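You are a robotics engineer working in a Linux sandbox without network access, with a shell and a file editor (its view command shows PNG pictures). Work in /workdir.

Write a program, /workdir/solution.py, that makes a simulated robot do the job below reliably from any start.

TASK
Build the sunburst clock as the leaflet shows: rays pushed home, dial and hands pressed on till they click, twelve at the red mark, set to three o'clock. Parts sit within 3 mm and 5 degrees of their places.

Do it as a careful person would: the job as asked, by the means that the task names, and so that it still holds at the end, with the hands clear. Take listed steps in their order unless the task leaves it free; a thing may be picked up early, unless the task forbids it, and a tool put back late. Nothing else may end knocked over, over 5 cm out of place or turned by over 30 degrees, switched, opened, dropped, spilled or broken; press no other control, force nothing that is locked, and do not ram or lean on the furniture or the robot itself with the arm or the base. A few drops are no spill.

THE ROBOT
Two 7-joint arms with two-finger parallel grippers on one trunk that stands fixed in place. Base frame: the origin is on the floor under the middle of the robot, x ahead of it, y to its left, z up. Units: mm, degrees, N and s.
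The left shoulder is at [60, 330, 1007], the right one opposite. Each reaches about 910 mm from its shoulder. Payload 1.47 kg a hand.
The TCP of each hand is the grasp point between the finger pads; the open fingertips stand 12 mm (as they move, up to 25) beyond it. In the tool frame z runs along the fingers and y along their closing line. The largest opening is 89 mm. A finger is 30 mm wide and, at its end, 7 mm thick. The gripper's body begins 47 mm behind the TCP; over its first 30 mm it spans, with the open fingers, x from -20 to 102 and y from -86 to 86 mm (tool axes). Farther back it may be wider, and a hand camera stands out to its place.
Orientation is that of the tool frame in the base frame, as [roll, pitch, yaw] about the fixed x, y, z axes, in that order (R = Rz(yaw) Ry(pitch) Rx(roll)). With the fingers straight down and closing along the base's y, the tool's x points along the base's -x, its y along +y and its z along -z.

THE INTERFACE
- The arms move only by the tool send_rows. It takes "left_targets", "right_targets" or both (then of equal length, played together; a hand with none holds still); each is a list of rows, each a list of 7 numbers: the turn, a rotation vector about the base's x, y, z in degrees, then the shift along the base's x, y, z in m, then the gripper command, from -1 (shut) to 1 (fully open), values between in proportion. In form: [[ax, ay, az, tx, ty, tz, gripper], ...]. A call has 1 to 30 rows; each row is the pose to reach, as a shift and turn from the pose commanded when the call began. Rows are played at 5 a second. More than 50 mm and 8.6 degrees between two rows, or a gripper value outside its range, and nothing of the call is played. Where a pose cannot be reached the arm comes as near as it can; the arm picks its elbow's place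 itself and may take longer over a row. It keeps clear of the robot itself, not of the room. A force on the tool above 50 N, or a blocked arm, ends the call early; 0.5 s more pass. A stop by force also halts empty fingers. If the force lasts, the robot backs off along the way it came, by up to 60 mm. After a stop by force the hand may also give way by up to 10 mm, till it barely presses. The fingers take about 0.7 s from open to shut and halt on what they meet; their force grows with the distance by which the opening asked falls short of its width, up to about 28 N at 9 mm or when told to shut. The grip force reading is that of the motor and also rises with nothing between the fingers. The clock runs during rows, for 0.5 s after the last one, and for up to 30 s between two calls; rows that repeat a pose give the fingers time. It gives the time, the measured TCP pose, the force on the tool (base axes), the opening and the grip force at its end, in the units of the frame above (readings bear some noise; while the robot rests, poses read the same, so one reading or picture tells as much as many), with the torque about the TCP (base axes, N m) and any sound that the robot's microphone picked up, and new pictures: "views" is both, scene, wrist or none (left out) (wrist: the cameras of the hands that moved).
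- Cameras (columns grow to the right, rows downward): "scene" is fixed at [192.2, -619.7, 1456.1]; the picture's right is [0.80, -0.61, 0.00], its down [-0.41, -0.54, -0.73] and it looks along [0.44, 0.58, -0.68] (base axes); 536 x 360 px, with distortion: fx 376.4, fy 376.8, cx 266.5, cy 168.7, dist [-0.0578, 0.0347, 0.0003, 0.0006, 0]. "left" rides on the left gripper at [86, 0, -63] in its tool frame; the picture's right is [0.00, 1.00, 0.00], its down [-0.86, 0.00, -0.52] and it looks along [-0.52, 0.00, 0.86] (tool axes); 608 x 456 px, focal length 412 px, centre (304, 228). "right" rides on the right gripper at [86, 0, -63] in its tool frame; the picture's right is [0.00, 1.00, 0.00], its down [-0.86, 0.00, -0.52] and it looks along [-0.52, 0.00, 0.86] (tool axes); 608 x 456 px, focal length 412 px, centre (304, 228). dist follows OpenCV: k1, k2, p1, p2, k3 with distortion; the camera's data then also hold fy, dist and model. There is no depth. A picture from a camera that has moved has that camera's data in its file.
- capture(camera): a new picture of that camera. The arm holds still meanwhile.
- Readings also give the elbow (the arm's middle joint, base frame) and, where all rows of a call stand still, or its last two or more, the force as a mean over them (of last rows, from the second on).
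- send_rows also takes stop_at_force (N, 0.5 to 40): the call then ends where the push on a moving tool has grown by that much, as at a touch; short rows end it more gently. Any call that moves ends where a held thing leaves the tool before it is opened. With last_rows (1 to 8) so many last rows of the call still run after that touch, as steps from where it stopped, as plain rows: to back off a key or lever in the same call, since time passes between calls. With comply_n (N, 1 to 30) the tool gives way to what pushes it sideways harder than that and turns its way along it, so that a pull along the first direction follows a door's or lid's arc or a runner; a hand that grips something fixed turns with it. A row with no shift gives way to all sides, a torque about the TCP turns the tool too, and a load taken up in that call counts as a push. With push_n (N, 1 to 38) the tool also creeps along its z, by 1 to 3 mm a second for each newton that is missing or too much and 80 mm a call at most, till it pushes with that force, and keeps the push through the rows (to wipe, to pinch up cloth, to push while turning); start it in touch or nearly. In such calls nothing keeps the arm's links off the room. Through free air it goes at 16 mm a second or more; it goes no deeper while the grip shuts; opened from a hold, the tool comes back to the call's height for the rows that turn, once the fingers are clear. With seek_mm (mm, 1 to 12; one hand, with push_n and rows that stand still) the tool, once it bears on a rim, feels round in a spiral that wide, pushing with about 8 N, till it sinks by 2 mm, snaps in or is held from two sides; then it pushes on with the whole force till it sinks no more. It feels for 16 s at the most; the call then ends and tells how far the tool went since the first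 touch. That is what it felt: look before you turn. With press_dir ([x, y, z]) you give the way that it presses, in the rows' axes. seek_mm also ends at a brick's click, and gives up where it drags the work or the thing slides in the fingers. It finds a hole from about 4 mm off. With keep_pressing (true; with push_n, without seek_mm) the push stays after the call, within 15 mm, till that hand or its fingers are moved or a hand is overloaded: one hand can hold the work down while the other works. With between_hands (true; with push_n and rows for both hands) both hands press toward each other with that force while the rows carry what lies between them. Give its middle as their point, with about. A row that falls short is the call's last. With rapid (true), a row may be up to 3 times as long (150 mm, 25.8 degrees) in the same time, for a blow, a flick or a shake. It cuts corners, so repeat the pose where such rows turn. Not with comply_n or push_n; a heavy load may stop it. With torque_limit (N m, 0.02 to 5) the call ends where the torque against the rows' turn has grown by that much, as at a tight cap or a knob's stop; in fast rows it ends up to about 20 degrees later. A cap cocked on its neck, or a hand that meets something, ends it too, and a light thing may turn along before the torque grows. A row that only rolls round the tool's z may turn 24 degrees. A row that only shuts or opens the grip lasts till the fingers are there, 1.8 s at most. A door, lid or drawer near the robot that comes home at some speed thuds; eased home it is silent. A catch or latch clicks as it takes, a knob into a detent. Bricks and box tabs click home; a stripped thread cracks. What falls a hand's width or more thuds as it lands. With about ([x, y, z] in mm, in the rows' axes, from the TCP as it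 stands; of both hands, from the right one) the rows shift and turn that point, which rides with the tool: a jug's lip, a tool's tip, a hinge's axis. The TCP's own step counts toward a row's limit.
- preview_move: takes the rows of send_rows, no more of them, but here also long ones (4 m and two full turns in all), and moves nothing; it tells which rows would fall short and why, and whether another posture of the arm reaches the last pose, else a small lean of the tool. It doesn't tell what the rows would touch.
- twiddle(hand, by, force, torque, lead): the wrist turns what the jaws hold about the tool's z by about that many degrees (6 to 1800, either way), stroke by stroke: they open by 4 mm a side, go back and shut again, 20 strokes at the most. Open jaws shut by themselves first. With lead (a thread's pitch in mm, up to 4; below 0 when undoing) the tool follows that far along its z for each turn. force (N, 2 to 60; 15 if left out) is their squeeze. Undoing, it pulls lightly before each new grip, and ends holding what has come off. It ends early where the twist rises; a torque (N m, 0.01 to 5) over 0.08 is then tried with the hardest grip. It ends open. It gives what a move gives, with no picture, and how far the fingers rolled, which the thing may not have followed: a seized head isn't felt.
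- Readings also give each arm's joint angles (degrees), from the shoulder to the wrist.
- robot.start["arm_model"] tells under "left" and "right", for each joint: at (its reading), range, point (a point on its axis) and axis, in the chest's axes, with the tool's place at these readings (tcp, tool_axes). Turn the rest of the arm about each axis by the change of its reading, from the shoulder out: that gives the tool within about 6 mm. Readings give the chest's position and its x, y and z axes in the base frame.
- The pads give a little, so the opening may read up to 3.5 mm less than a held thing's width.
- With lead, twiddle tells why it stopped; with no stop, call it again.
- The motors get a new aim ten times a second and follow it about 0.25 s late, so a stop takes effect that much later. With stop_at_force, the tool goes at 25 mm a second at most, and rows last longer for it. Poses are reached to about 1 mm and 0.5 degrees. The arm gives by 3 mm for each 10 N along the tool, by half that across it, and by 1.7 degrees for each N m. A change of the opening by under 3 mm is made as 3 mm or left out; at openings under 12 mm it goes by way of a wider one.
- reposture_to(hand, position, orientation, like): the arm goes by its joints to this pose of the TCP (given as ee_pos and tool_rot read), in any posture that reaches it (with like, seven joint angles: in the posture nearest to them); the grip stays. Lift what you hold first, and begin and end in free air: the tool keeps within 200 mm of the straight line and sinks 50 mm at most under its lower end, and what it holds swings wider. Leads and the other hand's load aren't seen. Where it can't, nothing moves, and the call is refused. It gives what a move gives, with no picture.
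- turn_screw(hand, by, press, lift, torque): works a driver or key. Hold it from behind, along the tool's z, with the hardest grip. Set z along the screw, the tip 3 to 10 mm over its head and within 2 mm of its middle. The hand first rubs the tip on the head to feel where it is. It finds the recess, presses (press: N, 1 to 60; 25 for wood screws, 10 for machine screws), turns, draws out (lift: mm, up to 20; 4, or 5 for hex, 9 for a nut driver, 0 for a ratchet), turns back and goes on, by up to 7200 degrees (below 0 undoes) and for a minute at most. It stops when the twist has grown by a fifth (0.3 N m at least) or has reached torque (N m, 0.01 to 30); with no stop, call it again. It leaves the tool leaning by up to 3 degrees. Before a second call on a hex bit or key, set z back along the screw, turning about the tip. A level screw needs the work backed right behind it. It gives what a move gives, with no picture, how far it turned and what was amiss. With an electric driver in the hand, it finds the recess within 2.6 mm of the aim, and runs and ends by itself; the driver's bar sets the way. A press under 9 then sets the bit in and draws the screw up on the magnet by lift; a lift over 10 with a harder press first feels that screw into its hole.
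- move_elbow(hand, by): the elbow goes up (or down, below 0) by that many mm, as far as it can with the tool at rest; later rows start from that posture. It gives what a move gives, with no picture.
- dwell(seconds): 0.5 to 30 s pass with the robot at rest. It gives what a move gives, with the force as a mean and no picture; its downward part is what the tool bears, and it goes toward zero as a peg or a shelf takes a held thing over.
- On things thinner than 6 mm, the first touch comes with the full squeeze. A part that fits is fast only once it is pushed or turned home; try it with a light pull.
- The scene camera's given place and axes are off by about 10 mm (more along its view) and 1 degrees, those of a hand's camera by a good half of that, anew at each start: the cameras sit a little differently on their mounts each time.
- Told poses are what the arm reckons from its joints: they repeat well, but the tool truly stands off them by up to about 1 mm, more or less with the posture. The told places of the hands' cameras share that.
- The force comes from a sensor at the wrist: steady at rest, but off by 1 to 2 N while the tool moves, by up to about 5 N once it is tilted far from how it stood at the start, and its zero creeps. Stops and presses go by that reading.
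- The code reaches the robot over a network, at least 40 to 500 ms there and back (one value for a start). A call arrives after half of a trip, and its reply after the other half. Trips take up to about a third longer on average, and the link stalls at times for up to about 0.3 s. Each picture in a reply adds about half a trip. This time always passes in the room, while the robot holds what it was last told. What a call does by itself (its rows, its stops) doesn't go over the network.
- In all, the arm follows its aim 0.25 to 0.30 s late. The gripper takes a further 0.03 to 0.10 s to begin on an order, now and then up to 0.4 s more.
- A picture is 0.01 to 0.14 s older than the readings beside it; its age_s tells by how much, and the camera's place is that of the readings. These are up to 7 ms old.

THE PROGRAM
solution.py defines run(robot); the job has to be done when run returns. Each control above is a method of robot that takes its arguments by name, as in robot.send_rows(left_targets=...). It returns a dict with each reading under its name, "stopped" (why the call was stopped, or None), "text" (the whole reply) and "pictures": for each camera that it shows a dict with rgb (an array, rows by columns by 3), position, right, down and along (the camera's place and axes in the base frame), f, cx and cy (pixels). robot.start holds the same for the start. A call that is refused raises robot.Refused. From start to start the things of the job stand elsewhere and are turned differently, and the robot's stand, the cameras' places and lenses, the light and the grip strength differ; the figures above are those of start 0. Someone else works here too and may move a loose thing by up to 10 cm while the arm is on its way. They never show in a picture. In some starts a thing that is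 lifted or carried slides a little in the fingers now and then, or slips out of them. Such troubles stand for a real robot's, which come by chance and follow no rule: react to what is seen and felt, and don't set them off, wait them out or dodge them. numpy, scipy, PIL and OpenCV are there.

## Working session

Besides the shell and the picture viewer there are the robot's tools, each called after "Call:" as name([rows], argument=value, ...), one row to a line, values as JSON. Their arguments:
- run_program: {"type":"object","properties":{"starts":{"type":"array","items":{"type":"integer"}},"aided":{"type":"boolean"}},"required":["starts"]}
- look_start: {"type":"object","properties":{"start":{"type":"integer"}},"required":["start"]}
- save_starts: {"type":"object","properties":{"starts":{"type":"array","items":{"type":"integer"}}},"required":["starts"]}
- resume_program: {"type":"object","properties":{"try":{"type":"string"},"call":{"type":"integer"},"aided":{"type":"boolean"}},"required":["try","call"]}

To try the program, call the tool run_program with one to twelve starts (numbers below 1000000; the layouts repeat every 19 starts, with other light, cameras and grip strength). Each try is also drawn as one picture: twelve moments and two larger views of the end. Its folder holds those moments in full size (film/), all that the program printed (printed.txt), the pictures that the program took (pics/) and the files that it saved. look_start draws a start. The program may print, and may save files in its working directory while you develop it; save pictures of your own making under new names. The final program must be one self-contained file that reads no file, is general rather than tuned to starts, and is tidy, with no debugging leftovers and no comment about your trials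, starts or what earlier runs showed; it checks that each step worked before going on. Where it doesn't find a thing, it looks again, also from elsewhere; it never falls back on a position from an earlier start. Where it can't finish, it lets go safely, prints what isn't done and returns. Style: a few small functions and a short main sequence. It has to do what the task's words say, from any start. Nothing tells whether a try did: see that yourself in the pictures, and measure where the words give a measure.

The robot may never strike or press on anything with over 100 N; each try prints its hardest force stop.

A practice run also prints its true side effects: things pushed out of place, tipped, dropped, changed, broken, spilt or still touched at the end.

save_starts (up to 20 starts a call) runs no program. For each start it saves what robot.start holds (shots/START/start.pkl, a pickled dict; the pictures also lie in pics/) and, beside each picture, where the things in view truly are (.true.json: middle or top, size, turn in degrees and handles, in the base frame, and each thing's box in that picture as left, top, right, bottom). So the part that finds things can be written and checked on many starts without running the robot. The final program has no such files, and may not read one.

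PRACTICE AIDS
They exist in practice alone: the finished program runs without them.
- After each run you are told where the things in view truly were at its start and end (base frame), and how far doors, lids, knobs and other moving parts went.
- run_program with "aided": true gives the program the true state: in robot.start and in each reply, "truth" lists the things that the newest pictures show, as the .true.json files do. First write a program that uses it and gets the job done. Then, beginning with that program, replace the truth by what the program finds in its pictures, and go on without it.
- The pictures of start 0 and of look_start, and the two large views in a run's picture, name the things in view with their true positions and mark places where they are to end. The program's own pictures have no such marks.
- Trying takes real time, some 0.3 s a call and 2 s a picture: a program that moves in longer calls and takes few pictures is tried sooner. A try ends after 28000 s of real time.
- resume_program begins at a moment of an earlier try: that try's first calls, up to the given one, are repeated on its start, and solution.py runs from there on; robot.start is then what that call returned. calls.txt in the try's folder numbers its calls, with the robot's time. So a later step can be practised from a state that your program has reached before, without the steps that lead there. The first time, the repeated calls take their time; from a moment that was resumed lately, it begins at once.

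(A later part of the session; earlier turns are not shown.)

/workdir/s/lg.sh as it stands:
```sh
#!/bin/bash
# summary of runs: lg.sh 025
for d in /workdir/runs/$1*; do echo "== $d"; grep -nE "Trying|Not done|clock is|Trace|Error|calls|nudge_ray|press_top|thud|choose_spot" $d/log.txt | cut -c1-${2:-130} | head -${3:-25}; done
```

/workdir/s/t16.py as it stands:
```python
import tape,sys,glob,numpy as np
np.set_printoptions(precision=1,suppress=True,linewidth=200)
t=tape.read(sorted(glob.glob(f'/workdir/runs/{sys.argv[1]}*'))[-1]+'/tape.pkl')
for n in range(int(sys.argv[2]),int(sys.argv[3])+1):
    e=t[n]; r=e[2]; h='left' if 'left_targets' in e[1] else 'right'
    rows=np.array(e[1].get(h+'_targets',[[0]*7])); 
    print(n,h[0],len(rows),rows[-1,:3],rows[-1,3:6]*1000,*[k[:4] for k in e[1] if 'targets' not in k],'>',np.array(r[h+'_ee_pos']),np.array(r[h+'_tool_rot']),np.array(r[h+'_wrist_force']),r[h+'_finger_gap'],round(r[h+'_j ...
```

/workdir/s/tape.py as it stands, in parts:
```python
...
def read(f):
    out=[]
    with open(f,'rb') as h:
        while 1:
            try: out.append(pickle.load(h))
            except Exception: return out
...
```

```bash
cd /workdir; cat s/e_handling.py s/f_rays.py
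```

```text
# ---------------------------------------------------------------- handling

CARRY = 70      # height over the table at which parts travel


def lowest(tool, gap, normal=UP):
    """Level of the fingers' lowest corner, along a normal."""
    x, y, z = normal @ tool.axes
    return normal @ tool.place + fingertip(gap) * z - 15 * abs(x) - (gap / 2 + 7) * abs(y)


def grip_axes(arm, kind, part):
    """The most upright way to hold a part that the arm can reach, with the camera well off the table."""
    frame = part.axes if kind is WALNUT else turn(tilt_of(part.axes[:, 2])) @ spin(part.heading)
    if kind is DIAL:
        frame = turn(tilt_of(part.axes[:, 2])) @ spin(arm.outward(part.place))
    options = [(abs(pitch) + 2.5 * abs(roll) + flip / 20,
                frame @ turn([roll, 0, 0]) @ turn([0, pitch, 0]) @ tool_axes(flip))
               for pitch, roll, flip in product(range(-48, 49, 3), range(-27, 28, 3), (0, 180))]
    for _, axes in sorted(options, key=lambda option: option[0]):
        if axes[2, 0] > -0.25 and arm.reaches(part.place, axes[:, 2]):
            return axes
    raise Setback(f"the {kind.name} is out of reach")


def grip_pose(job, kind, part, axes):
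    """Where the tool grips a part: between the fingertips, toward their low corner if they lean."""
    normal = UP if kind.lying else part.axes[:, 2]
    floor = max(job.table, part.place[2] - kind.under) if kind.lying else normal @ part.place
    corner = -10 * np.clip(normal @ axes[:, 0] / 0.42, -1, 1)
    tool = Pose(part([0, 0, kind.grip]) - axes @ [corner, 0, fingertip(kind.width) - 4.5], axes)
    deepest = min(lowest(tool, gap, normal) for gap in (kind.width, kind.opening))
    return tool.shifted(max(0, floor + 1.2 - deepest) * normal)


def close_on(arm, kind, tool):
    """Comes down round a part and grips it."""
    arm.opening = kind.opening
    if arm.feel(tool) > (10 if kind is ROD else 6):
        raise Setback(f"the fingers met something on the way to the {kind.name}")
    if arm.readings["stopped"]:
        arm.ease(arm.pose.shifted(0.7 * UP))
    arm.grip(kind)


def pick_up(job, arm, kind, view, part):
    """Takes a second, closer look at a part, grips and lifts it. Gives its pose in the tool's frame."""
    arm.opening = WIDE_OPEN if kind is DIAL else kind.opening
    for doubt in ((8, 8, 8, *np.array(kind.doubt[3:]) + [1, 5, 0]), (3, 3, 3, 3, 3, 2)):
        tool = grip_pose(job, kind, part, grip_axes(arm, kind, part))
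        arm.go(tool.nudged([0, 0, -45, 0, 0, 0]))
        part, before = expect([view, arm.view()], kind, part, doubt), part
        if np.linalg.norm(part.place - before.place) < 12:
            break
    close_on(arm, kind, grip_pose(job, kind, part, grip_axes(arm, kind, part)))
    held = arm.pose.inverse() @ part
    held.place[1] = 0
    arm.go(arm.pose.shifted(max(20, job.table + CARRY - part.place[2]) * UP))
    return held


def bring_over(job, arm, tool):
    """Carries what the hand holds to just over a pose of the tool."""
    arm.go(Pose(at_height(tool.place, max(arm.tcp[2], tool.place[2] + 20)), tool.axes))
    arm.go(tool.shifted(20 * UP))
    if arm.gap < 5:
        raise Setback("the part has slipped from the fingers")


def lay_down(job, arm, kind, held, pose):
    """Lays a ray on the table, with the jaws level."""
    x = unit(held.axes[:, 0] * [1, 0, 1])
    y = np.array([0, np.sign(held.axes[1, 1]), 0])
    tool = pose @ Pose(held.place, np.c_[x, y, np.cross(x, y)]).inverse()
    tool = tool.shifted(max(0.5, job.table + 1 - lowest(tool, kind.width)) * UP)
    bring_over(job, arm, tool)
    arm.feel(tool)
    withdraw(job, arm, kind)


def withdraw(job, arm, kind):
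    arm.jaws(kind.opening)
    arm.rise(job.table + 130)


def let_go(job, arm):
    """Sets down whatever the hand holds, opens it and takes it out of the way."""
    if arm.opening == 0:
        arm.steady_force()
        if arm.gap > 3:
            arm.feel(arm.pose.shifted((job.table - lowest(arm.pose, arm.gap)) * UP))
        arm.jaws(min(arm.gap + 14, WIDE_OPEN))
    arm.move(arm.pose.shifted(max(0, job.table + 130 - arm.tcp[2]) * UP))
    arm.park()


def grip_spindle(job, arm, toward, camera_side):
    axes = tool_axes(camera_side, 20, toward)
    offset = 10.5 * UP - 22 * axes[:, 2]
    arm.opening = WIDE_OPEN
    arm.go(Pose(job.clock.place + offset + 75 * UP, axes))
    job.clock = level(job, expect([arm.view()], DRUM, job.clock, (6, 6, 0.3, 0.1, 0.1, 4)))
    arm.opening = DRUM.opening
    arm.go(Pose(job.clock.place + offset + 30 * UP, axes))
    close_on(arm, DRUM, Pose(job.clock.place + offset, axes))


def turn_clock(job, arm, angle):
    """Lifts the clock by its spindle and sets it down on the work spot, turned by that angle or a part of it."""
    angle /= np.ceil(abs(angle) / 75 + 1e-6)
    toward = arm.outward(job.clock.place) - angle / 2
    grip_spindle(job, arm, toward, toward)
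    shift, offset = at_height(job.spot - job.clock.place, 0), arm.tcp - job.clock.place
    lift = UP * (7 if np.linalg.norm(shift) < 12 else 20)
    parts = np.linspace(0, 1, int(max(abs(angle) / 5, np.linalg.norm(shift) / 15)) + 2)
    path = [(0, 0.5), *((t, 1) for t in parts), (1, 1), (1, 0.6), (1, 0.3), (1, 0.1), (1, 0), (1, 0)]
    if not arm.play([(angle * t * UP, spin(angle * t) @ offset - offset + shift * t + lift * up) for t, up in path]):
        raise Setback("the clock did not turn freely")
    job.clock = Pose(job.clock.place + shift, spin(job.clock.heading + angle))
    job.nudged.clear()
    withdraw(job, arm, DRUM)

# ---------------------------------------------------------------- the rays

SOCKET_HEIGHT = 11
DRUM_WALL = 60
TENON = 24
DROOP = np.array([0, 0, -1.3, 0, 2.0, 0])       # of a ray in its socket
SOCKETS = {WALNUT: range(0, 360, 60), ROD: range(30, 360, 60)}     # counted from the red mark


def in_socket(job, kind, socket, out=0.0):
    """Pose of a ray in line with a socket, so far short of home."""
    heading = job.clock.heading + socket
    return Pose(at_height(job.clock.place + (kind.home + out) * along(heading), job.table + SOCKET_HEIGHT), spin(heading))


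def inspect(job, view, kind):
    """Tells for each socket that holds a ray how far that is short of home."""
    view.hide(job.clock(ring(62, 4, 32)[:, :3]))
    state = {}
    for socket in SOCKETS[kind]:
        fits = [locate([view], kind, in_socket(job, kind, socket, out).nudged(DROOP), (4, 1.5, 0.3, 0.3, 0.3, 1), 1)
                for out in (0, 13)]
        ray, home = max(fits, key=lambda pose: pose.score), in_socket(job, kind, socket)
        out, aside, _ = home.local(ray.place)
        in_line = abs(aside) < 4 and abs(wrap(ray.heading - home.heading)) < 6
        if ray.score > (0.35 if socket in job.filled else 0.55) and in_line and -5 < out < TENON - 3:
            state[socket] = out
    return state


def fetch_ray(job, arm, kind, socket):
    """Brings the nearest loose ray and lays it on the table before a socket."""
    def loose(_, ray):
        tenon_end = ray([DRUM_WALL - TENON - kind.home, 0, 0])
        seated = any(overlaps(in_socket(job, kind, other), ray) for other in job.filled)
        return apart(tenon_end, job.clock.place) > DRUM_WALL - 3 and not seated

    held = pick_up(job, arm, kind, *find(job, arm, kind, wanted=loose))
    before = in_socket(job, kind, socket, TENON + 11)
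    ray = Pose(at_height(before.place, job.table + kind.lying), before.axes @ turn([0, -kind.sag, 0]))
    lay_down(job, arm, kind, held, ray)
    return ray


def hold_both(job, arm, kind, ray):
    """The other hand takes the spindle, this one the ray, upright. Gives the ray's pose in the tool's frame."""
    arm.opening = WIDE_OPEN
    arm.go(Pose(ray.place + 150 * UP, tool_axes(ray.heading)))
    grip_spindle(job, arm.partner, ray.heading, ray.heading + 180)
    view = arm.view()
    job.clock = level(job, expect([view], DRUM, job.clock, (3, 3, 0.3, 0.1, 0.1, 2)))
    ray = expect([view], kind, ray, (9, 9, 0.3, 0.3, 0.3, 8))
    tool = grip_pose(job, kind, ray, tool_axes(ray.heading))
    arm.opening = kind.opening
    arm.go(tool.shifted(25 * UP))
    close_on(arm, kind, tool)
    held = arm.pose.inverse() @ ray
    held.place[1] = 0
    return held


def start_tenon(job, arm, kind, socket, held):
    """Lines the ray up with the socket and feels its tenon in. Gives the ray's pose in the tool's frame."""
    mouth, before = (in_socket(job, kind, socket, TENON + gap) for gap in (3, 9))
    arm.ease(arm.pose.shifted((SOCKET_HEIGHT - kind.lying) * UP))
    arm.ease(before @ held.inverse())
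    view = arm.view()
    held = view.tool.inverse() @ expect([view], kind, view.tool @ held, (1, 1.5, 0.1, 0.1, 0.1, 4))
    offsets = 1.3 * np.array([(0, 0, 0), (0, 0, 1), (0, 0, -1), (0, 1, 0), (0, -1, 0), (0, 0, 2), (0, 0, -2)])
    if not arm.probe(mouth @ held.inverse(), -9 * mouth.axes[:, 0], offsets @ mouth.axes.T):
        arm.ease(before @ held.inverse())
        raise Setback(f"the {kind.name} does not enter its socket")
    job.filled.add(socket)
    return held


def push_home(job, arm, kind, socket, held):
    """Slides the ray in, then both hands press toward each other and relax."""
    home = in_socket(job, kind, socket)
    inward = -home.axes[:, 0]
    arm.ease(arm.pose.shifted((home.local(arm.pose(held.place))[0] - 1) * inward))
    for stroke in ((2, 4, 6, 6, 6), (-2, -4, -5, -5)):
        against = arm.partner.rows([(np.zeros(3), -inward * way) for way in stroke])
        if not arm.play([(np.zeros(3), inward * way) for way in stroke], **against):
            raise Setback("the push was stopped")


def fit_ray(job, arm, kind, socket):
    held = hold_both(job, arm, kind, fetch_ray(job, arm, kind, socket))
    push_home(job, arm, kind, socket, start_tenon(job, arm, kind, socket, held))
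    job.nudged.clear()
    withdraw(job, arm, kind)
    withdraw(job, arm.partner, DRUM)


def nudge_ray(job, kind, socket, out):
    """Pushes a ray that has worked its way out home again. The clock's weight holds against it."""
    ray = in_socket(job, kind, socket, out).nudged(DROOP)
    arm = job.nearer_arm(ray.place)
    outward = arm.outward(ray.place)
    heading = outward + wrap(ray.heading - outward, 180)
    ways = [tool_axes(heading, lean, heading) for lean in range(0, 40, 5)]
    tool = grip_pose(job, kind, ray, next((way for way in ways if arm.reaches(ray.place, way[:, 2])), ways[-1]))
    arm.opening = kind.opening
    arm.go(tool.shifted(80 * UP))
    arm.go(tool.shifted(25 * UP))
    close_on(arm, kind, tool)
    arm.ease(arm.pose.shifted(-(out + 1.5) * along(ray.heading)))
    job.nudged.add(socket)
    withdraw(job, arm, kind)


def all_home(job, states, limit):
    """True if no ray sticks out by more than the limit; else these rays are pushed again."""
    proud = [(kind, socket, out) for kind, state in states.items() for socket, out in state.items()
             if out > (2.5 if socket in job.nudged else limit)]
    for ray in proud:
        nudge_ray(job, *ray)
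    return not proud


def next_socket(job, kind, empty):
    """The empty socket that takes the least turning. The heavy rods must keep the clock in balance."""
    def cost(socket):
        pull = sum(along(other) for other in SOCKETS[kind] if other == socket or other not in empty)
        lopsided = kind is ROD and np.linalg.norm(pull) > 1.5
        return abs(wrap(job.lanes[kind] - socket - job.clock.heading - 2)) + 180 * lopsided

    return min(empty, key=cost)


def fit_rays(job, arm, kind):
    """One step toward six rays of a kind that are home. True once they are."""
    arm.partner.park()
    view = see_drum(job, arm)
    states = {other: inspect(job, view, other) for other in (WALNUT, ROD)}
    job.filled = {*states[WALNUT], *states[ROD]}
    if kind is ROD and len(states[WALNUT]) < 6:
        arm.park()
        arm, kind = arm.partner, WALNUT
    empty = [socket for socket in SOCKETS[kind] if socket not in job.filled]
    if not all_home(job, states, 2.4 if empty else 1.7):
        return False
    if empty:
        socket = next_socket(job, kind, empty)
        angle = wrap(job.lanes[kind] - socket - job.clock.heading)
        if abs(angle) > 6 or apart(job.clock.place, job.spot) > 6:
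            turn_clock(job, arm, angle)
        else:
            fit_ray(job, arm, kind, socket)
    return not empty
```

```bash
cd /workdir; cat s/g_face.py s/z_main.py; cat tape.py hooks.py rp.py; cat lg.sh t16.py t8.py; ls
```

```text
# ---------------------------------------------------------------- dial and hands

STEPS = {DIAL: 14.5, HOUR: 22.5, MINUTE: 28.5}      # over the drum: where each one's stage of the spindle ends
POINTING = {DIAL: 0, HOUR: -90, MINUTE: 0}          # from the red mark, at three o'clock


def on_spindle(job, kind, heading):
    return Pose(job.clock.place + kind.home * UP, spin(heading))


def see_face(job, arm):
    """Finds the clock with its dial on; the rays tell where the hidden mark is. Gives a view and the dial."""
    view, dial = find(job, arm, DIAL, [job.clock.place], height=370)
    job.clock = level(job, Pose(dial.place, job.clock.axes))
    dial = expect([view], DIAL, on_spindle(job, DIAL, dial.heading), (2, 2, 0.5, 0.2, 0.2, 1))
    rays = [ray for ray in detect(view, WALNUT, job.table) if abs(apart(ray.place, dial.place) - WALNUT.home) < 8]
    if len(rays) < 3:
        raise Setback("the rays do not show round the dial")
    turned_by = np.mean([wrap(heading_of(ray.place - dial.place) - job.clock.heading, 60) for ray in rays])
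    job.clock = level(job, Pose(dial.place, spin(job.clock.heading + turned_by)))
    return view, dial


def put_on(job, arm, kind, held, dial=None):
    """Lowers the part in the hand over the spindle, nearly to its seat."""
    heading = job.clock.heading + POINTING[kind]
    if kind is DIAL:
        heading = arm.outward(job.clock.place) - heading_of(held.inverse().axes[:, 0])

    def tool(height):
        return Pose(job.clock.place + height * UP, spin(heading)) @ held.inverse()

    above, entered = STEPS[MINUTE] + (6 if kind is DIAL else 4), STEPS[kind] - 2.7
    bring_over(job, arm, tool(above))
    for _ in range(2):
        view = arm.view()
        held = view.tool.inverse() @ expect([view], kind, view.tool @ held, (3, 3, 1, 2, 3, 8))
        if dial:
            dial = expect([view], DIAL, dial, (3, 3, 0.3, 0.1, 0.1, 2))
            job.clock.place[:2] = dial.place[:2]
        arm.ease(tool(above))
    offsets = [radius * along(a) for radius, count in ((0, 1), (1, 6), (2, 12)) for a in np.arange(count) * 360 / count]
    job.sounds.clear()
    if not arm.probe(tool(above), (entered - above) * UP, offsets):
        arm.rise(job.table + 130)
        raise Setback(f"the {kind.name} does not slide onto the spindle")
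    job.placed.append(kind)
    job.nudged.clear()
    arm.ease(arm.pose.shifted((kind.home + (1.5 if kind is DIAL else 2.5) - entered) * UP))


def press(job, arm, limit, twist=0.0):
    """Presses straight down until it clicks or the force is reached, twists if asked, and eases off."""
    start, idle, heard = arm.tcp, arm.steady_force(), len(job.sounds)
    force, sent = np.zeros(3), np.zeros(3)
    slant = UP + 0.27 * along(arm.outward(start))       # the arm gives way in this direction
    while force[2] < limit and start[2] - arm.tcp[2] < 6 and sent[2] > -45 and not has_click(job.sounds[heard:]):
        step = at_height(0.3 * force, 0) - min(3.5, 1 + (limit - force[2]) / 3) * slant
        if not arm.play([(np.zeros(3), step * t) for t in (0.5, 1, 1, 1)]):
            raise Setback("the press was stopped")
        sent, force = sent + step, arm.read("wrist_force") - idle
    if twist:
        arm.play([(twist * t * UP, np.zeros(3)) for t in np.linspace(0, 1, int(abs(twist) / 4) + 3)])
    arm.play([(np.zeros(3), (arm.tcp - start - sent) * t) for t in (0.3, 0.6, 1, 1)])


def grip_hub(job, arm, kind, part, camera_side):
    """Takes a part that sits on the spindle, from straight above."""
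    tool = grip_pose(job, kind, part, tool_axes(camera_side))
    arm.opening = kind.opening
    arm.go(tool.shifted(35 * UP))
    close_on(arm, kind, tool)


def press_top(job, arm, kind, part):
    """Presses on a hand's hub with the fingertips."""
    arm.jaws(7 if kind is HOUR else 2)
    tool = Pose(part.place + (fingertip(arm.opening) + 9) * UP, tool_axes(part.heading))
    arm.go(tool.shifted(15 * UP))
    arm.feel(tool)
    press(job, arm, 38)


def set_right(job, arm, kind, part):
    """Turns a part on the spindle to where it must point and presses it on. True if nothing was left to do."""
    error, clicked = wrap(job.clock.heading + POINTING[kind] - part.heading), job.clicked(kind)
    if clicked and abs(error) < 3:
        return True
    if kind is not DIAL and abs(error) < 3:
        press_top(job, arm, kind, part)
    else:
        grip_hub(job, arm, kind, part, arm.outward(part.place) - error / 2 if kind is DIAL else part.heading)
        if clicked:
            press(job, arm, 18, twist=error)
        else:
            arm.play([(error * t * UP, np.zeros(3)) for t in np.linspace(0, 1, int(abs(error) / 8) + 3)])
            if abs(error) < 10:
                press(job, arm, 38 if kind is DIAL else 18)
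    withdraw(job, arm, kind)
    return False


def fit_dial(job):
    """One step toward a dial that is pressed on with its twelve at the red mark. True once it is."""
    if DIAL in job.placed:
        arm = job.nearer_arm(job.clock.place)
        return set_right(job, arm, DIAL, see_face(job, arm)[1])
    arm = job.right
    with suppress(Setback):
        see_drum(job, arm)
    put_on(job, arm, DIAL, pick_up(job, arm, DIAL, *find(job, arm, DIAL)))
    withdraw(job, arm, DIAL)
    return False


def see_hand(job, arm, kind):
    """Finds a hand that sits on the spindle."""
    view = arm.look_down(job.clock.place, 220)
    tried = [on_spindle(job, kind, job.clock.heading + POINTING[kind] + angle) for angle in range(-60, 61, 3)]
    guess = max(tried, key=lambda pose: view.agreement(kind, pose, DARK))
    return expect([view], kind, guess, (1, 1, 0.3, 0.2, 0.2, 3))


def fit_hand(job, kind):
    """One step toward a hand that is pressed on and shows three o'clock. True once it is."""
    def fits(view, pose):
        brass = view.colour(pose(ring(5.3, 8, 12)[:, :3]), YELLOW) > 0.2
        return brass == (kind is MINUTE) and apart(pose.place, job.clock.place) > 5

    arm = job.left
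    dial = see_face(job, arm)[1]
    if kind in job.placed:
        return set_right(job, arm, kind, see_hand(job, arm, kind))
    put_on(job, arm, kind, pick_up(job, arm, kind, *find(job, arm, kind, wanted=fits, height=220)), dial)
    press(job, arm, 18)
    withdraw(job, arm, kind)
    return False


def check_over(job):
    """A last look at the rays and both hands. True if nothing had to be put right."""
    arm = job.nearer_arm(job.clock.place)
    view = see_face(job, arm)[0]
    states = {kind: inspect(job, view, kind) for kind in SOCKETS}
    if sum(map(len, states.values())) < 12:
        raise Setback("a ray is missing")
    return all_home(job, states, 1.9) and all(set_right(job, arm, kind, see_hand(job, arm, kind)) for kind in (HOUR, MINUTE))

# ---------------------------------------------------------------- the job


def get_ready(job):
    """Calibrates both cameras and picks the place to work at."""
    for arm in (job.right, job.left):
        if not arm.mount.any():
            arm.partner.park()
            job.table = (calibrate(job, arm) + job.table) / 2 if arm.partner.mount.any() else calibrate(job, arm)
    choose_spot(job, *survey(job))
    return True


def persist(job, step, rounds):
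    """Repeats a step until it reports that it is done; after a setback the hands let go first."""
    for _ in range(rounds):
        try:
            if step():
                return True
        except (Setback, job.left.robot.Refused) as setback:
            print("Trying again:", setback)
            for arm in sorted((job.left, job.right), key=lambda arm: arm.tcp[2]):
                let_go(job, arm)
    return False


def run(robot):
    job = Job(robot)
    steps = [("finding the drum", lambda: get_ready(job), 5),
             ("walnut rays", lambda: fit_rays(job, job.left, WALNUT), 36),
             ("brass rods", lambda: fit_rays(job, job.right, ROD), 40),
             ("dial", lambda: fit_dial(job), 10),
             ("hour hand", lambda: fit_hand(job, HOUR), 8),
             ("minute hand", lambda: fit_hand(job, MINUTE), 8),
             ("last check", lambda: check_over(job), 6)]
    while steps and persist(job, *steps[0][1:]):
        steps.pop(0)
        job.left.park()
        job.right.park()
    for arm in (job.left, job.right):
        let_go(job, arm)
    print("Not done: " + ", ".join(step[0] for step in steps) if steps else "The clock is built.")
pics
runs
s
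shots
solution.py
start0
wcat: tape.py: No such file or directory
cat: hooks.py: No such file or directory
cat: rp.py: No such file or directory
cat: lg.sh: No such file or directory
cat: t16.py: No such file or directory
cat: t8.py: No such file or directory
```

```bash
cd /workdir/s; ls; cat tape.py hooks.py rp.py dev.py; cat lg.sh t16.py t8.py t17.py; cat ../solution.py; ls ../runs; nproc
```

```text
__pycache__
a_base.py
b_shapes.py
c_vision.py
d_survey.py
dev.py
e_handling.py
f_rays.py
g_face.py
hooks.py
lg.sh
mounts.pkl
o1.txt
o2.txt
rp.py
t1.py
t10.py
t11.py
t12.py
t13.py
t14.py
t15.py
t16.py
t17.py
t2.py
t3.py
t4.py
t5.py
t6.py
t7.py
t8.py
t9.py
tape.py
z_main.py
"""dev only: record / replay wrapper with logging"""
import pickle,glob,time,sys,os,re,traceback,functools
import numpy as np, cv2
class Stop(BaseException): pass
def pack(r):
    r=dict(r); r['pictures']={k:{**p,'rgb':cv2.imencode('.png',np.asarray(p['rgb'],np.uint8),[cv2.IMWRITE_PNG_COMPRESSION,1])[1]} for k,p in (r.get('pictures') or {}).items()}; return r
def unpack(r):
    r=dict(r); r['pictures']={k:{**p,'rgb':cv2.imdecode(p['rgb'],1)} for k,p in r['pictures'].items()}; return r
def read(f):
    out=[]
    with open(f,'rb') as h:
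        while 1:
            try: out.append(pickle.load(h))
            except Exception: return out
class Tape:
    def __init__(s,robot,past=None,upto=0,last=10**9):
        s.robot=robot; s.past=read(past)[:upto+1] if past else []; s.n=0; s.last=last; s.truth=None
        s.Refused=robot.Refused if robot else type('Refused',(Exception,),{})
        s.out=open('tape.pkl','wb') if robot else None
        s.start=unpack(s.past[0][2]) if s.past else robot.start
        if s.out: pickle.dump(s.past[0] if s.past else ('start',{},pack(s.start)),s.out)
    def call(s,name,**k):
        s.n+=1
        if s.n>s.last: raise Stop()
        if s.n<len(s.past):
            e=s.past[s.n]; r=unpack(e[2])
            if e[0]!=name or set(e[1])!=set(k): print('TAPE MISMATCH',s.n,name,list(k),list(e[1])); raise Stop()
        elif not s.robot: raise Stop()
        else: r=getattr(s.robot,name)(**k); e=(name,k,pack(r))
        if s.out: pickle.dump(e,s.out); s.out.flush()
        if r.get('truth') and r.get('pictures'): s.truth=r['truth']
        ex=[e[:170] for e in r['text'].split('chest axes')[-1].split('\n')[1:] if e.strip() and not re.match(r'(picture|left camera|right camera|truth)',e)]
        if r['stopped'] or r.get('heard') or 'short' in r['text']: print('   ',s.n,'!',(r['stopped'] or '')[:75],r.get('heard') or '',[e for e in ex if not e.startswith(('stopped','heard'))] or '')
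        s.reply=r
        return r
    def __getattr__(s,name): return functools.partial(s.call,name)
def program(tape,snap=None,extra=None):
    src=open(snap).read() if snap else ''.join(open(f).read() for f in sorted(glob.glob('/workdir/s/[a-z]_*.py')))
    if tape.out: open('all.txt','w').write(src)
    G={'__name__':'prog'}; import types; m=types.ModuleType('prog'); sys.modules['prog']=m; G=m.__dict__
    exec(compile(src,'all.py','exec'),G); G['T']=tape
    exec(open('/workdir/s/hooks.py').read(),G)
    if extra: exec(extra,G)
    return G
def go(robot,past=None,upto=0,last=10**9,extra=None,snap=None):
    real=sys.stdout
    if robot: sys.stdout=open('log.txt','w',buffering=1)
    t=Tape(robot,past,upto,last); G=program(t,snap,extra); t0=time.process_time()
    try: G['run'](t)
    except Stop: print('stopped at',t.n)
    except Exception: print(traceback.format_exc())
    print('calls',t.n,'cpu',round(time.process_time()-t0))
    if robot:
        sys.stdout=real; print(*[l[:110] for l in open('log.txt').read().split('\n') if re.match('Trying|Not done|The clock|Trace|calls|\\w*Error',l)][-8:],sep='\n')
    return G

def from_state(run,skip,placed='',clicked=''):
    """code that restores the job from an earlier log and skips the first steps"""
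    return f'''
import re,glob
_txt=open(glob.glob('/workdir/runs/{run}*/log.txt')[-1]).read(); _skip=[{skip}]; _persist=persist
def persist(job,step,rounds):
    if _skip[0]=={skip}:
        for m in re.findall(r'calibrate (\\w+) table (\\S+) mount (.*)',_txt): getattr(job,m[0]).mount=np.array(eval(m[2])); print('calibrate',m[0],'table',m[1],'mount',m[2])
        job.table=np.mean([float(t) for t in re.findall(r'calibrate \\w+ table (\\S+)',_txt)])
        m=re.findall(r'choose_spot \\[(.*)\\] walnut ray:(\\S+) brass rod:(\\S+)',_txt)[-1]; print('choose_spot [%s] walnut ray:%s brass rod:%s'%m)
        job.spot=np.array(m[0].split(),float); job.lanes={{WALNUT:int(m[1]),ROD:int(m[2])}}
        d=[p for k,p in map(tpose,T.start.get('truth') or []) if k is DRUM]
        job.clock=Pose(at_height(job.spot,754),d[0].axes if d else np.eye(3)); job.placed=[{placed}]
    _skip[0]-=1
    return _skip[0]>=0 or _persist(job,step,rounds)
'''
np.set_printoptions(precision=1,suppress=True,linewidth=200)
SEEN=[]
def tpose(t):
    n=t['name']; c=np.array(t.get('centre',[0,0,0])); y=t.get('yaw',0)
    if n=='clock drum': return DRUM,Pose(at_height(c,754),spin(y+90))
    if n=='clock dial': return DIAL,Pose(c-[0,0,3],spin(y+90))
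    if n=='walnut ray': return WALNUT,Pose(c-8*along(y),spin(y))
    if n=='brass rod': return ROD,Pose(c+6*along(y),spin(y))
    if n=='short hour hand': return HOUR,Pose(c-15.7*along(y)-[0,0,4],spin(y))
    if n=='long minute hand': return MINUTE,Pose(c-24.5*along(y+90)-[0,0,5],spin(y+90))
    return None,None
def vs(kind,p):
    ts=[q for k,q in map(tpose,T.truth or []) if k is kind]
    if not ts: return ''
    t=min(ts,key=lambda t:apart(t.place,p.place)); return f'err {t.local(p.place)} {wrap(p.heading-t.heading):.1f}'
def show(x):
    if isinstance(x,Pose): return f'<{x.place} h{x.heading:.1f} t{tilt_of(x.axes[:,2]*np.sign(x.axes[2,2]))[:2]} s{x.score:.2f}>'
    if isinstance(x,(Kind,Arm)): return x.name
    if isinstance(x,float): return f'{x:.1f}'
    if isinstance(x,dict): return ' '.join(f'{show(k)}:{show(v)}' for k,v in x.items())
    if isinstance(x,(tuple,list)): return ' '.join(show(v) for v in x)
    if isinstance(x,(View,Job)) or callable(x) or isinstance(x,np.ndarray) and x.size>9: return ''
    return str(x)
def log(name,after=None,args=True):
    f=globals().get(name)
    if not f: return
    def g(*a,**k):
        if not after: print(T.n,name,show(a) if args else '')
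        r=f(*a,**k)
        if after: print(' ',T.n,name,after(r,*a))
        return r
    globals()[name]=g
_loc=locate
def locate(views,kind,guess,doubt,tries=3):
    p=_loc(views,kind,guess,doubt,tries)
    if tries>1 or sys._getframe(1).f_code.co_name=='inspect':
        if not T.out: SEEN.append((T.n,views,kind,p,guess))
        if tries>1: print('   ',T.n,'see',kind.name,show(p),'moved',guess.local(p.place),vs(kind,p))
    return p
import sys
for n in ('fit_ray','nudge_ray','turn_clock','fetch_ray','hold_both','start_tenon','push_home','fit_dial','fit_hand','press','put_on','set_right','press_top'): log(n)
log('calibrate',lambda r,j,a:f'{a.name} table {r:.1f} mount {np.round(a.mount,2).tolist()}')
log('choose_spot',lambda r,j,*a:f'{j.spot} {show(j.lanes)}')
def tout(kind):
    tp=[tpose(t) for t in T.truth or []]; D=[p for k,p in tp if k is DRUM]
    return '' if not D else ' | true '+' '.join(f'{s}:{o:.1f}' for s,o in sorted((int(round((heading_of(p.place-D[0].place)-D[0].heading)/30)*30%360),apart(p.place,D[0].place)-kind.home) for k,p in tp if k is kind and apart(p.place,D[0].place)<122))
log('inspect',lambda r,j,v,k:show(r)+tout(k))
log('find',lambda r,j,a,k,*b:f'{k.name} {show(r)} {vs(k,r[1])}')
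log('close_on',lambda r,a,k,t:f'{a.name} {k.name} gap {a.gap} off {a.tcp-t.place} tilt {tilt_of(-t.axes[:,2])[:2]} j7 {a.read("joint angles")[6]}')
_sf=Arm.steady_force
def sf(s):
    f=_sf(s); print('   ',T.n,'force',f,'tcp',s.tcp,'| other',s.partner.read('wrist_force'),s.partner.tcp); return f
Arm.steady_force=sf
_play=Arm.play
def play(s,steps,**o):
    r=_play(s,steps,**o)
    if s.partner.name+'_targets' in o or 'push_n' in o: print('   ',T.n,'push',s.read('wrist_force'),s.tcp,'| other',s.partner.read('wrist_force'),s.partner.tcp)
    return r
Arm.play=play
_pl2=Arm.play
def play2(s,steps,**o):
    r=_pl2(s,steps,**o)
    if sys._getframe(1).f_code.co_name=='press': print('   ',T.n,'pr',s.read('wrist_force'),s.tcp,s.gap)
    return r
Arm.play=play2
"""replay a run offline: from rp import *; G=replay('019',last)"""
import tape,glob,io,contextlib,sys,numpy as np,cv2
def path(run): return glob.glob(f'/workdir/runs/{run}*')[-1] if run[0]=='0' or run[0]=='1' and '_' in run else None
def replay(run,last=10**9,old=True,quiet=True,extra=None):
    d=sorted(glob.glob(f'/workdir/runs/{run}*'))[-1]
    with contextlib.redirect_stdout(io.StringIO() if quiet else sys.stdout):
        return tape.go(None,d+'/tape.pkl',10**9,last,extra,d+'/all.txt' if old else None)
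class Run:
    """random access to a run's views with the present code"""
    def __init__(s,run):
        import re,types
        s.d=sorted(glob.glob(f'/workdir/runs/{run}*'))[-1]; s.t=tape.read(s.d+'/tape.pkl')
        s.T=types.SimpleNamespace(out=None,n=0,truth=None); s.G=tape.program(s.T)
        txt=open(s.d+('/log.txt' if glob.glob(s.d+'/log.txt') else '/printed.txt')).read()
        s.mount={m[0]:np.array(eval(m[2])) for m in re.findall(r'calibrate (\w+) table (\S+) mount (.*)',txt)}
    def job(s,n):
        import types
        r=tape.unpack(s.t[n][2]); job=s.G['Job'](types.SimpleNamespace(start=r)); s.T.truth=r.get('truth'); s.T.n=n
        for a in (job.left,job.right): a.mount=s.mount.get(a.name,np.zeros(6))
        return job,r
    def view(s,n):
        job,r=s.job(n); h=list(r['pictures'])[0]; a=getattr(job,h); return s.G['View'](r['pictures'][h],a,(a,a.partner))
    def pics(s,a=0,b=10**9): return [i for i,e in enumerate(s.t) if e[2]['pictures'] and a<=i<=b and i]
def draw(v,items=(),sc=1,crop=None,gamma=.7):
    im=(v.rgb/255)**gamma*255
    im=cv2.resize(im.clip(0,255)[:,:,::-1].astype(np.uint8),None,fx=sc,fy=sc,interpolation=cv2.INTER_CUBIC); U=[]
    for kind,pose in items:
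        uv=(v.trace(v.outline(kind,pose),pose)[0]+.5)*sc-.5; U.append(uv)
        for q in uv: cv2.circle(im,tuple(int(round(a*16)) for a in q),12,(255,255,0),-1,cv2.LINE_AA,4)
    if crop:
        c=(np.vstack(U).min(0)+np.vstack(U).max(0))/2; im=cv2.getRectSubPix(im,crop,tuple(map(float,c)))
    return im
def sheet(ims,cols,out='/workdir/w/a.png'):
    ims=list(ims)
    while len(ims)%cols: ims.append(np.zeros_like(ims[0]))
    cv2.imwrite(out,np.vstack([np.hstack(ims[i:i+cols]) for i in range(0,len(ims),cols)]))
if __name__=='__main__':
    R=Run(sys.argv[1]); ns=[int(a) for a in sys.argv[2:]]
    if len(ns)==2 and ns[1]<0: ns=R.pics(ns[0],-ns[1])
    ims=[]
    for n in ns:
        im=draw(R.view(n),sc=1 if len(ns)<=3 else .75); cv2.putText(im,str(n),(5,22),0,.7,(0,0,255),2); ims.append(im)
    sheet(ims,min(len(ims),4))
import pickle,glob,time,sys,types
src=''.join(open(f).read() for f in sorted(glob.glob('/workdir/s/[a-z]_*.py')))
exec(compile(src,'all.py','exec'))
np.set_printoptions(precision=1,suppress=True,linewidth=170)
def mk(d,mount=np.zeros(6)):
    v=View({'rgb':d['rgb'],'f':d['focal'],'cx':d['centre'][0]+.5,'cy':d['centre'][1]+.5},a:=types.SimpleNamespace(pose=Pose(d['tcp'],d['tool']),gap=d['gap'],mount=mount),[a]); v.truth=d['truth']; return v
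RUNS=sorted(glob.glob('/workdir/runs/01[78]*/views.pkl'))
def load(f): return pickle.load(open(f,'rb'))
def tpose(t):
    n=t['name']; c=np.array(t['centre']); y=t['yaw']
    if n=='clock drum': return DRUM,Pose(at_height(c,754),spin(y+90))
    if n=='clock dial': return DIAL,Pose(c-[0,0,3],spin(y+90))
    if n=='walnut ray': return WALNUT,Pose(c-8*along(y),spin(y))
    if n=='brass rod': return ROD,Pose(c+6*along(y),spin(y)@turn([0,-2.83*(c[2]<748),0]))
    if n=='short hour hand': return HOUR,Pose(c-15.7*along(y)-[0,0,4],spin(y))
    if n=='long minute hand': return MINUTE,Pose(c-24.5*along(y+90)-[0,0,5],spin(y+90))
    return None,None
def truths(v,kind): return [p for k,p in map(tpose,v.truth) if k is kind]
def draw(v,items,sc=2,crop=None,gamma=.7,mask=False):
    im=(v.rgb/255)**gamma*255
    if mask: im=im*(1-.0)+(1-v.clear[...,None])*[60,0,60]
    im=cv2.resize(im.clip(0,255)[:,:,::-1].astype(np.uint8),None,fx=sc,fy=sc,interpolation=cv2.INTER_CUBIC); U=[]
    for kind,pose in items:
        uv=(v.trace(v.outline(kind,pose),pose)[0]+.5)*sc-.5; U.append(uv)
        for q in uv: cv2.circle(im,tuple(int(round(a*16)) for a in q),12,(255,255,0),-1,cv2.LINE_AA,4)
    if crop:
        c=(np.vstack(U).min(0)+np.vstack(U).max(0))/2; im=cv2.getRectSubPix(im,crop,tuple(map(float,c)))
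    return im
def sheet(ims,cols,out='/workdir/w/a.png'):
    ims=list(ims)
    while len(ims)%cols: ims.append(np.zeros_like(ims[0]))
    cv2.imwrite(out,np.vstack([np.hstack(ims[i:i+cols]) for i in range(0,len(ims),cols)]))
#!/bin/bash
# summary of runs: lg.sh 025
for d in /workdir/runs/$1*; do echo "== $d"; grep -nE "Trying|Not done|clock is|Trace|Error|calls|nudge_ray|press_top|thud|choose_spot" $d/log.txt | cut -c1-${2:-130} | head -${3:-25}; done
import tape,sys,glob,numpy as np
np.set_printoptions(precision=1,suppress=True,linewidth=200)
t=tape.read(sorted(glob.glob(f'/workdir/runs/{sys.argv[1]}*'))[-1]+'/tape.pkl')
for n in range(int(sys.argv[2]),int(sys.argv[3])+1):
    e=t[n]; r=e[2]; h='left' if 'left_targets' in e[1] else 'right'
    rows=np.array(e[1].get(h+'_targets',[[0]*7])); 
    print(n,h[0],len(rows),rows[-1,:3],rows[-1,3:6]*1000,*[k[:4] for k in e[1] if 'targets' not in k],'>',np.array(r[h+'_ee_pos']),np.array(r[h+'_tool_rot']),np.array(r[h+'_wrist_force']),r[h+'_finger_gap'],round(r[h+'_joint angles'][6]),(r['stopped'] or '')[15:70])
import sys,tape,glob,numpy as np
np.set_printoptions(precision=1,suppress=True,linewidth=200)
d=sorted(glob.glob(f'/workdir/runs/{sys.argv[1]}*'))[-1]; t=tape.read(d+'/tape.pkl')
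a,b=int(sys.argv[2]),int(sys.argv[3])
for n,e in enumerate(t):
    r=e[2]
    if not r['pictures'] or not r.get('truth') or not a<=n<=b: continue
    T=r['truth']; D=[x for x in T if x['name']=='clock drum']
    if not D: continue
    c=np.array(D[0]['centre']); y=D[0]['yaw']+90; o={}
    for x in T:
        if x['name'] in('walnut ray','brass rod'):
            p=np.array(x['centre'])-c; rr=np.hypot(*p[:2]); ang=(np.degrees(np.arctan2(p[1],p[0]))-y+15)%360-15
            if rr<125: o[int(round(ang/30))*30]=rr-(106 if x['name'][0]=='w' else 96)
    print(n,c,round(y),' '.join(f'{k}:{v:.1f}' for k,v in sorted(o.items())))
import tape,sys,glob,re,numpy as np
for d in sorted(glob.glob('/workdir/runs/02[45]*')):
    L=open(d+'/log.txt').read().split('\n'); t=None
    for i,l in enumerate(L):
        if re.search(r'set_right .* dial',l) and 'close_on' in L[i+1]:
            t=t or tape.read(d+'/tape.pkl'); h0=float(re.search(r' h(\S+)',l)[1]); n=int(L[i+1].split()[0]); arm=L[i+1].split()[2]
            nx=next(x for x in L[i+1:] if 'see dial' in x); h1=float(re.search(r' h(\S+)',nx)[1]); m=int(nx.split()[0])
            k=next(k for k in range(n+1,m) if t[k][2][arm+'_finger_gap']>30)
            y0,y1=t[n][2][arm+'_tool_rot'][2],t[k][2][arm+'_tool_rot'][2]; w=lambda a:round((a+180)%360-180,1)
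            D=[x['yaw']+90 for x in t[m][2]['truth'] if 'drum' in x['name']]
            print(d[-7:],n,arm,'gap',t[n][2][arm+'_finger_gap'],'dial',h0,h1,'drum',D and w(D[0]),'tool turn',w(y1-y0),'extra',w(h1-h0-y1+y0),'rel before',round((h0-y0)%180,1),'after',round((h1-y1)%180,1),'calls',k-n)
import sys
sys.path.insert(0,'/workdir/s')
import tape
def run(robot):
    tape.go(robot)
002_start1
003_start0
004_start0
005_start0
006_start0
007_start0
008_start0
009_start0
010_start0
011_start0
012_start0
013_start0
016_start27
017_start46
018_start38
018_start39
018_start41
018_start42
018_start47
018_start48
018_start49
018_start50
018_start52
018_start54
019_start1
020_start1
020_start4
021_start1
022_start1
023_start1
024_start1
025_start60
025_start65
025_start67
025_start68
025_start72
025_start74
2
```

```bash
cd /workdir/s; cat > t18.py <<'E'
import tape,sys,glob,numpy as np
np.set_printoptions(precision=0,suppress=True,linewidth=200)
t=tape.read(sorted(glob.glob(f'/workdir/runs/{sys.argv[1]}*'))[-1]+'/tape.pkl')
m=t[0][2]['arm_model']
if len(sys.argv)<3:
    print(m)
else:
  h=sys.argv[2]
  for n in range(int(sys.argv[3]),min(len(t)-1,int(sys.argv[4]))+1,int(sys.argv[5])):
    r=t[n][2]; print(n,np.array(r[h+'_ee_pos']),np.array(r[h+'_tool_rot']),np.array(r[h+'_joint angles']),np.array(r[h+'_elbow']))
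E
python t18.py 025_start65; python t18.py 025_start65 left 0 1100 25
```

```text
{'left': {'at': [-56.39, -15.16, 7.35, 122.98, 2.0, 72.02, 130.13], 'range': [[-175.0, 175.0], [-116.0, 118.0], [-175.0, 175.0], [-3.0, 181.0], [-175.0, 175.0], [-95.0, 178.0], [-175.0, 175.0]], 'point': [[60.0, 330.0, 0.0], [60.0, 330.0, 0.0], [17.6, 266.2, 282.8], [51.0, 304.3, 296.4], [278.3, 570.1, 264.7], [278.3, 570.1, 264.7], [327.3, 628.3, 167.8]], 'axis': [[0.0, 0.0, -1.0], [-0.8328, 0.5536, 0.0], [0.1448, 0.2178, -0.9652], [-0.7575, 0.6519, 0.0335], [-0.6128, -0.7278, 0.3078], [-0.7649, 0.6441, 0.0002], [-0.0004, -0.0009, 1.0]], 'slides': [False, False, False, False, False, False, False], 'tcp': [327.4, 628.4, 18.0], 'tool_axes': [[-1.0, -0.0006, -0.0004], [-0.0006, 1.0, 0.0009], [0.0004, 0.0009, -1.0]]}, 'right': {'at': [57.18, -10.13, -27.78, 118.35, -5.0, 70.72, -148.56], 'range': [[-175.0, 175.0], [-116.0, 118.0], [-175.0, 175.0], [-3.0, 181.0], [-175.0, 175.0], [-95.0, 178.0], [-175.0, 175.0]], 'point': [[60.0, -330.0, 0.0], [60.0, -330.0, 0.0], [32.1, -373.3, 288.4], [77.4, -348.2, 296.6], [378.6, -172.1, 256.3], [378.6, -172.1, 256.3], [443.4, -132.5, 159.3]], 'axis': [[0.0, 0.0, 1.0], [-0.8404, 0.542, 0.0], [-0.0953, -0.1478, 0.9844], [-0.4948, 0.8651, 0.082], [0.8054, 0.492, -0.3304], [-0.5214, 0.8533, -0.0003], [-0.0001, -0.0004, -1.0]], 'slides': [False, False, False, False, False, False, False], 'tcp': [443.4, -132.6, 9.5], 'tool_axes': [[-1.0, 0.0003, 0.0001], [0.0003, 1.0, -0.0004], [-0.0001, -0.0004, -1.0]]}}
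0 [ 327.  628. 1025.] [180.   0. 180.] [-56. -15.   7. 123.   2.  72. 130.] [  51.  304. 1303.]
25 [520. 420. 960.] [-180.   -0.  -30.] [-98.  15.  92. 118. -17.  64. -28.] [ 102.  410. 1291.]
50 [592.  48. 860.] [-180.  -21.  -41.] [-121.  -26.  146.  113.   38.   29.  -41.] [ 170.  203. 1253.]
75 [658. 162. 757.] [180.   0.  64.] [  1.  46.  19.  88. -18.  49.  90.] [ 305.  310. 1174.]
100 [589.  44. 786.] [-180.  -20.    0.] [ 30.  31.  -1. 113. -28.  21.  54.] [ 229.  233. 1232.]
125 [663. 158. 884.] [180.   0.  60.] [ 35.  38. -26.  82.  17.  64.  65.] [ 250.  225. 1211.]
150 [592.  52. 786.] [180. -20. -58.] [ 30.  31.  -3. 112.  32.  23. -59.] [ 231.  236. 1232.]
175 [664. 158. 884.] [-180.    0.   60.] [ 162.  -46. -130.   80.  -36.   70.   95.] [ 295.  364. 1186.]
200 [592.  52. 785.] [-180.  -20.  -58.] [ 148.  -59. -116.  108.  -66.   39.    5.] [ 308.  430. 1138.]
225 [663. 160. 884.] [180.  -0.  60.] [ 157.  -51. -120.   80.  -45.   74.   99.] [ 303.  384. 1171.]
250 [593.  52. 861.] [180. -20. -57.] [ 142.  -59. -103.  108.  -64.   50.    5.] [ 294.  447. 1149.]
275 [664. 159. 886.] [180.  -0.  60.] [ 155.  -54. -116.   79.  -49.   77.  100.] [ 307.  391. 1162.]
300 [ 556.   45. 1026.] [180. -31.  -0.] [135. -31. -85. 112. -64.  61.  72.] [ 202.  399. 1259.]
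325 [663. 160. 861.] [180.  -0.  59.] [ 153.  -59. -111.   81.  -56.   77.  103.] [ 315.  405. 1141.]
350 [645. 128. 860.] [180.  -0.  59.] [ 155.  -58. -111.   83.  -56.   76.  107.] [ 316.  396. 1144.]
375 [520. 419. 960.] [180.  -0.  -0.] [ 94. -62. -75. 113. -58.  91.  31.] [ 127.  578. 1157.]
400 [594.  51. 785.] [-180.   20.  105.] [ 149.  -59. -117.  105.  -55.   41.  160.] [ 311.  424. 1137.]
425 [520. 420. 960.] [180.   0. 106.] [ 89. -43. -82. 115. -44.  78. 127.] [ 108.  527. 1225.]
450 [520. 420. 960.] [180.   0. 106.] [ 89. -43. -82. 115. -44.  77. 127.] [ 108.  526. 1226.]
475 [594.  50. 786.] [-180.   20.  106.] [ 150.  -58. -118.  105.  -54.   40.  160.] [ 310.  420. 1140.]
500 [521. 420. 960.] [-180.    0.  106.] [ 89. -42. -82. 115. -43.  77. 127.] [ 107.  523. 1228.]
525 [594.  52. 786.] [-180.   20.  107.] [ 150.  -58. -118.  106.  -54.   39.  162.] [ 309.  421. 1143.]
550 [520. 419. 961.] [-180.    0.  107.] [ 89. -42. -82. 114. -42.  77. 128.] [ 108.  521. 1230.]
575 [594.  52. 786.] [-180.   20.  107.] [ 150.  -58. -118.  106.  -54.   39.  161.] [ 309.  423. 1141.]
600 [520. 419. 960.] [-180.    0.  107.] [ 88. -42. -82. 115. -42.  76. 128.] [ 107.  520. 1231.]
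625 [594.  53. 786.] [-180.   20.  107.] [ 150.  -57. -119.  106.  -53.   38.  161.] [ 308.  419. 1146.]
650 [520. 420. 960.] [-180.    0.  107.] [ 88. -41. -82. 115. -42.  76. 128.] [ 106.  518. 1233.]
675 [520. 420. 960.] [-180.    0.  107.] [ 88. -41. -83. 115. -42.  76. 127.] [ 106.  517. 1234.]
700 [520. 420. 960.] [180.   0. -13.] [ 94. -62. -75. 113. -58.  92.  18.] [ 128.  578. 1157.]
725 [520. 420. 960.] [-180.    0.  -73.] [ 96. -69. -72. 112. -64.  98. -39.] [ 140.  591. 1126.]
750 [519. 420. 960.] [-180.    0.  107.] [ 88. -41. -82. 115. -41.  76. 127.] [ 105.  517. 1234.]
775 [520. 420. 960.] [-180.    0.  107.] [ 88. -40. -83. 115. -41.  76. 127.] [ 105.  516. 1235.]
800 [601.  42. 785.] [-180.   -0.  -28.] [ 163.  -65. -113.   87.  -62.   70.   32.] [ 336.  363. 1113.]
825 [ 645.  249. 1102.] [-180.  -31.    0.] [111. -41. -77. 103. -61.  65.  45.] [ 174.  483. 1236.]
850 [601.  42. 796.] [180.   1.  48.] [ 164.  -61. -116.   87.  -56.   68.  105.] [ 331.  358. 1128.]
875 [729. 420. 809.] [180.   0.  -2.] [ 141.  -70. -115.   63.  -60.   79.   14.] [ 309.  472. 1087.]
900 [506. 294. 860.] [180. -31.   0.] [ 134.    6. -122.  156.   30.   -4.  -17.] [  90.  298. 1301.]
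925 [ 549.   20. 1102.] [180. -31.   0.] [107.   2. -69. 104. -21.  52.  48.] [  99.  289. 1299.]
950 [717.  84. 852.] [180. -31.   0.] [ 46.  40. -28.  97.  10.  18.  20.] [ 233.  184. 1200.]
975 [678. 236. 852.] [180. -31.  -0.] [ -4.  25.  10. 116. -40.  10.  42.] [ 230.  331. 1251.]
1000 [ 739.  250. 1102.] [-180.  -31.    0.] [-144.  -21.  145.   83.   12.   48.    1.] [ 196.  268. 1264.]
1025 [520. 420. 960.] [-180.    0.   -0.] [-96.   9.  88. 117. -11.  63.  -3.] [ 107.  385. 1296.]
1050 [ 549.  250. 1102.] [-180.  -31.    0.] [-48. -32.  49. 125.  30.  47. -12.] [   6.  210. 1274.]
1075 [ 739.  250. 1102.] [180. -31.   0.] [-120.  -43.   99.   80.   52.   61.  -19.] [ 208.  177. 1215.]
1100 [ 666. -204.  860.] [-180.  -31.   -0.] [-124.  -85.  107.   18.   52.   66.   42.] [ 267.  117. 1020.]
```

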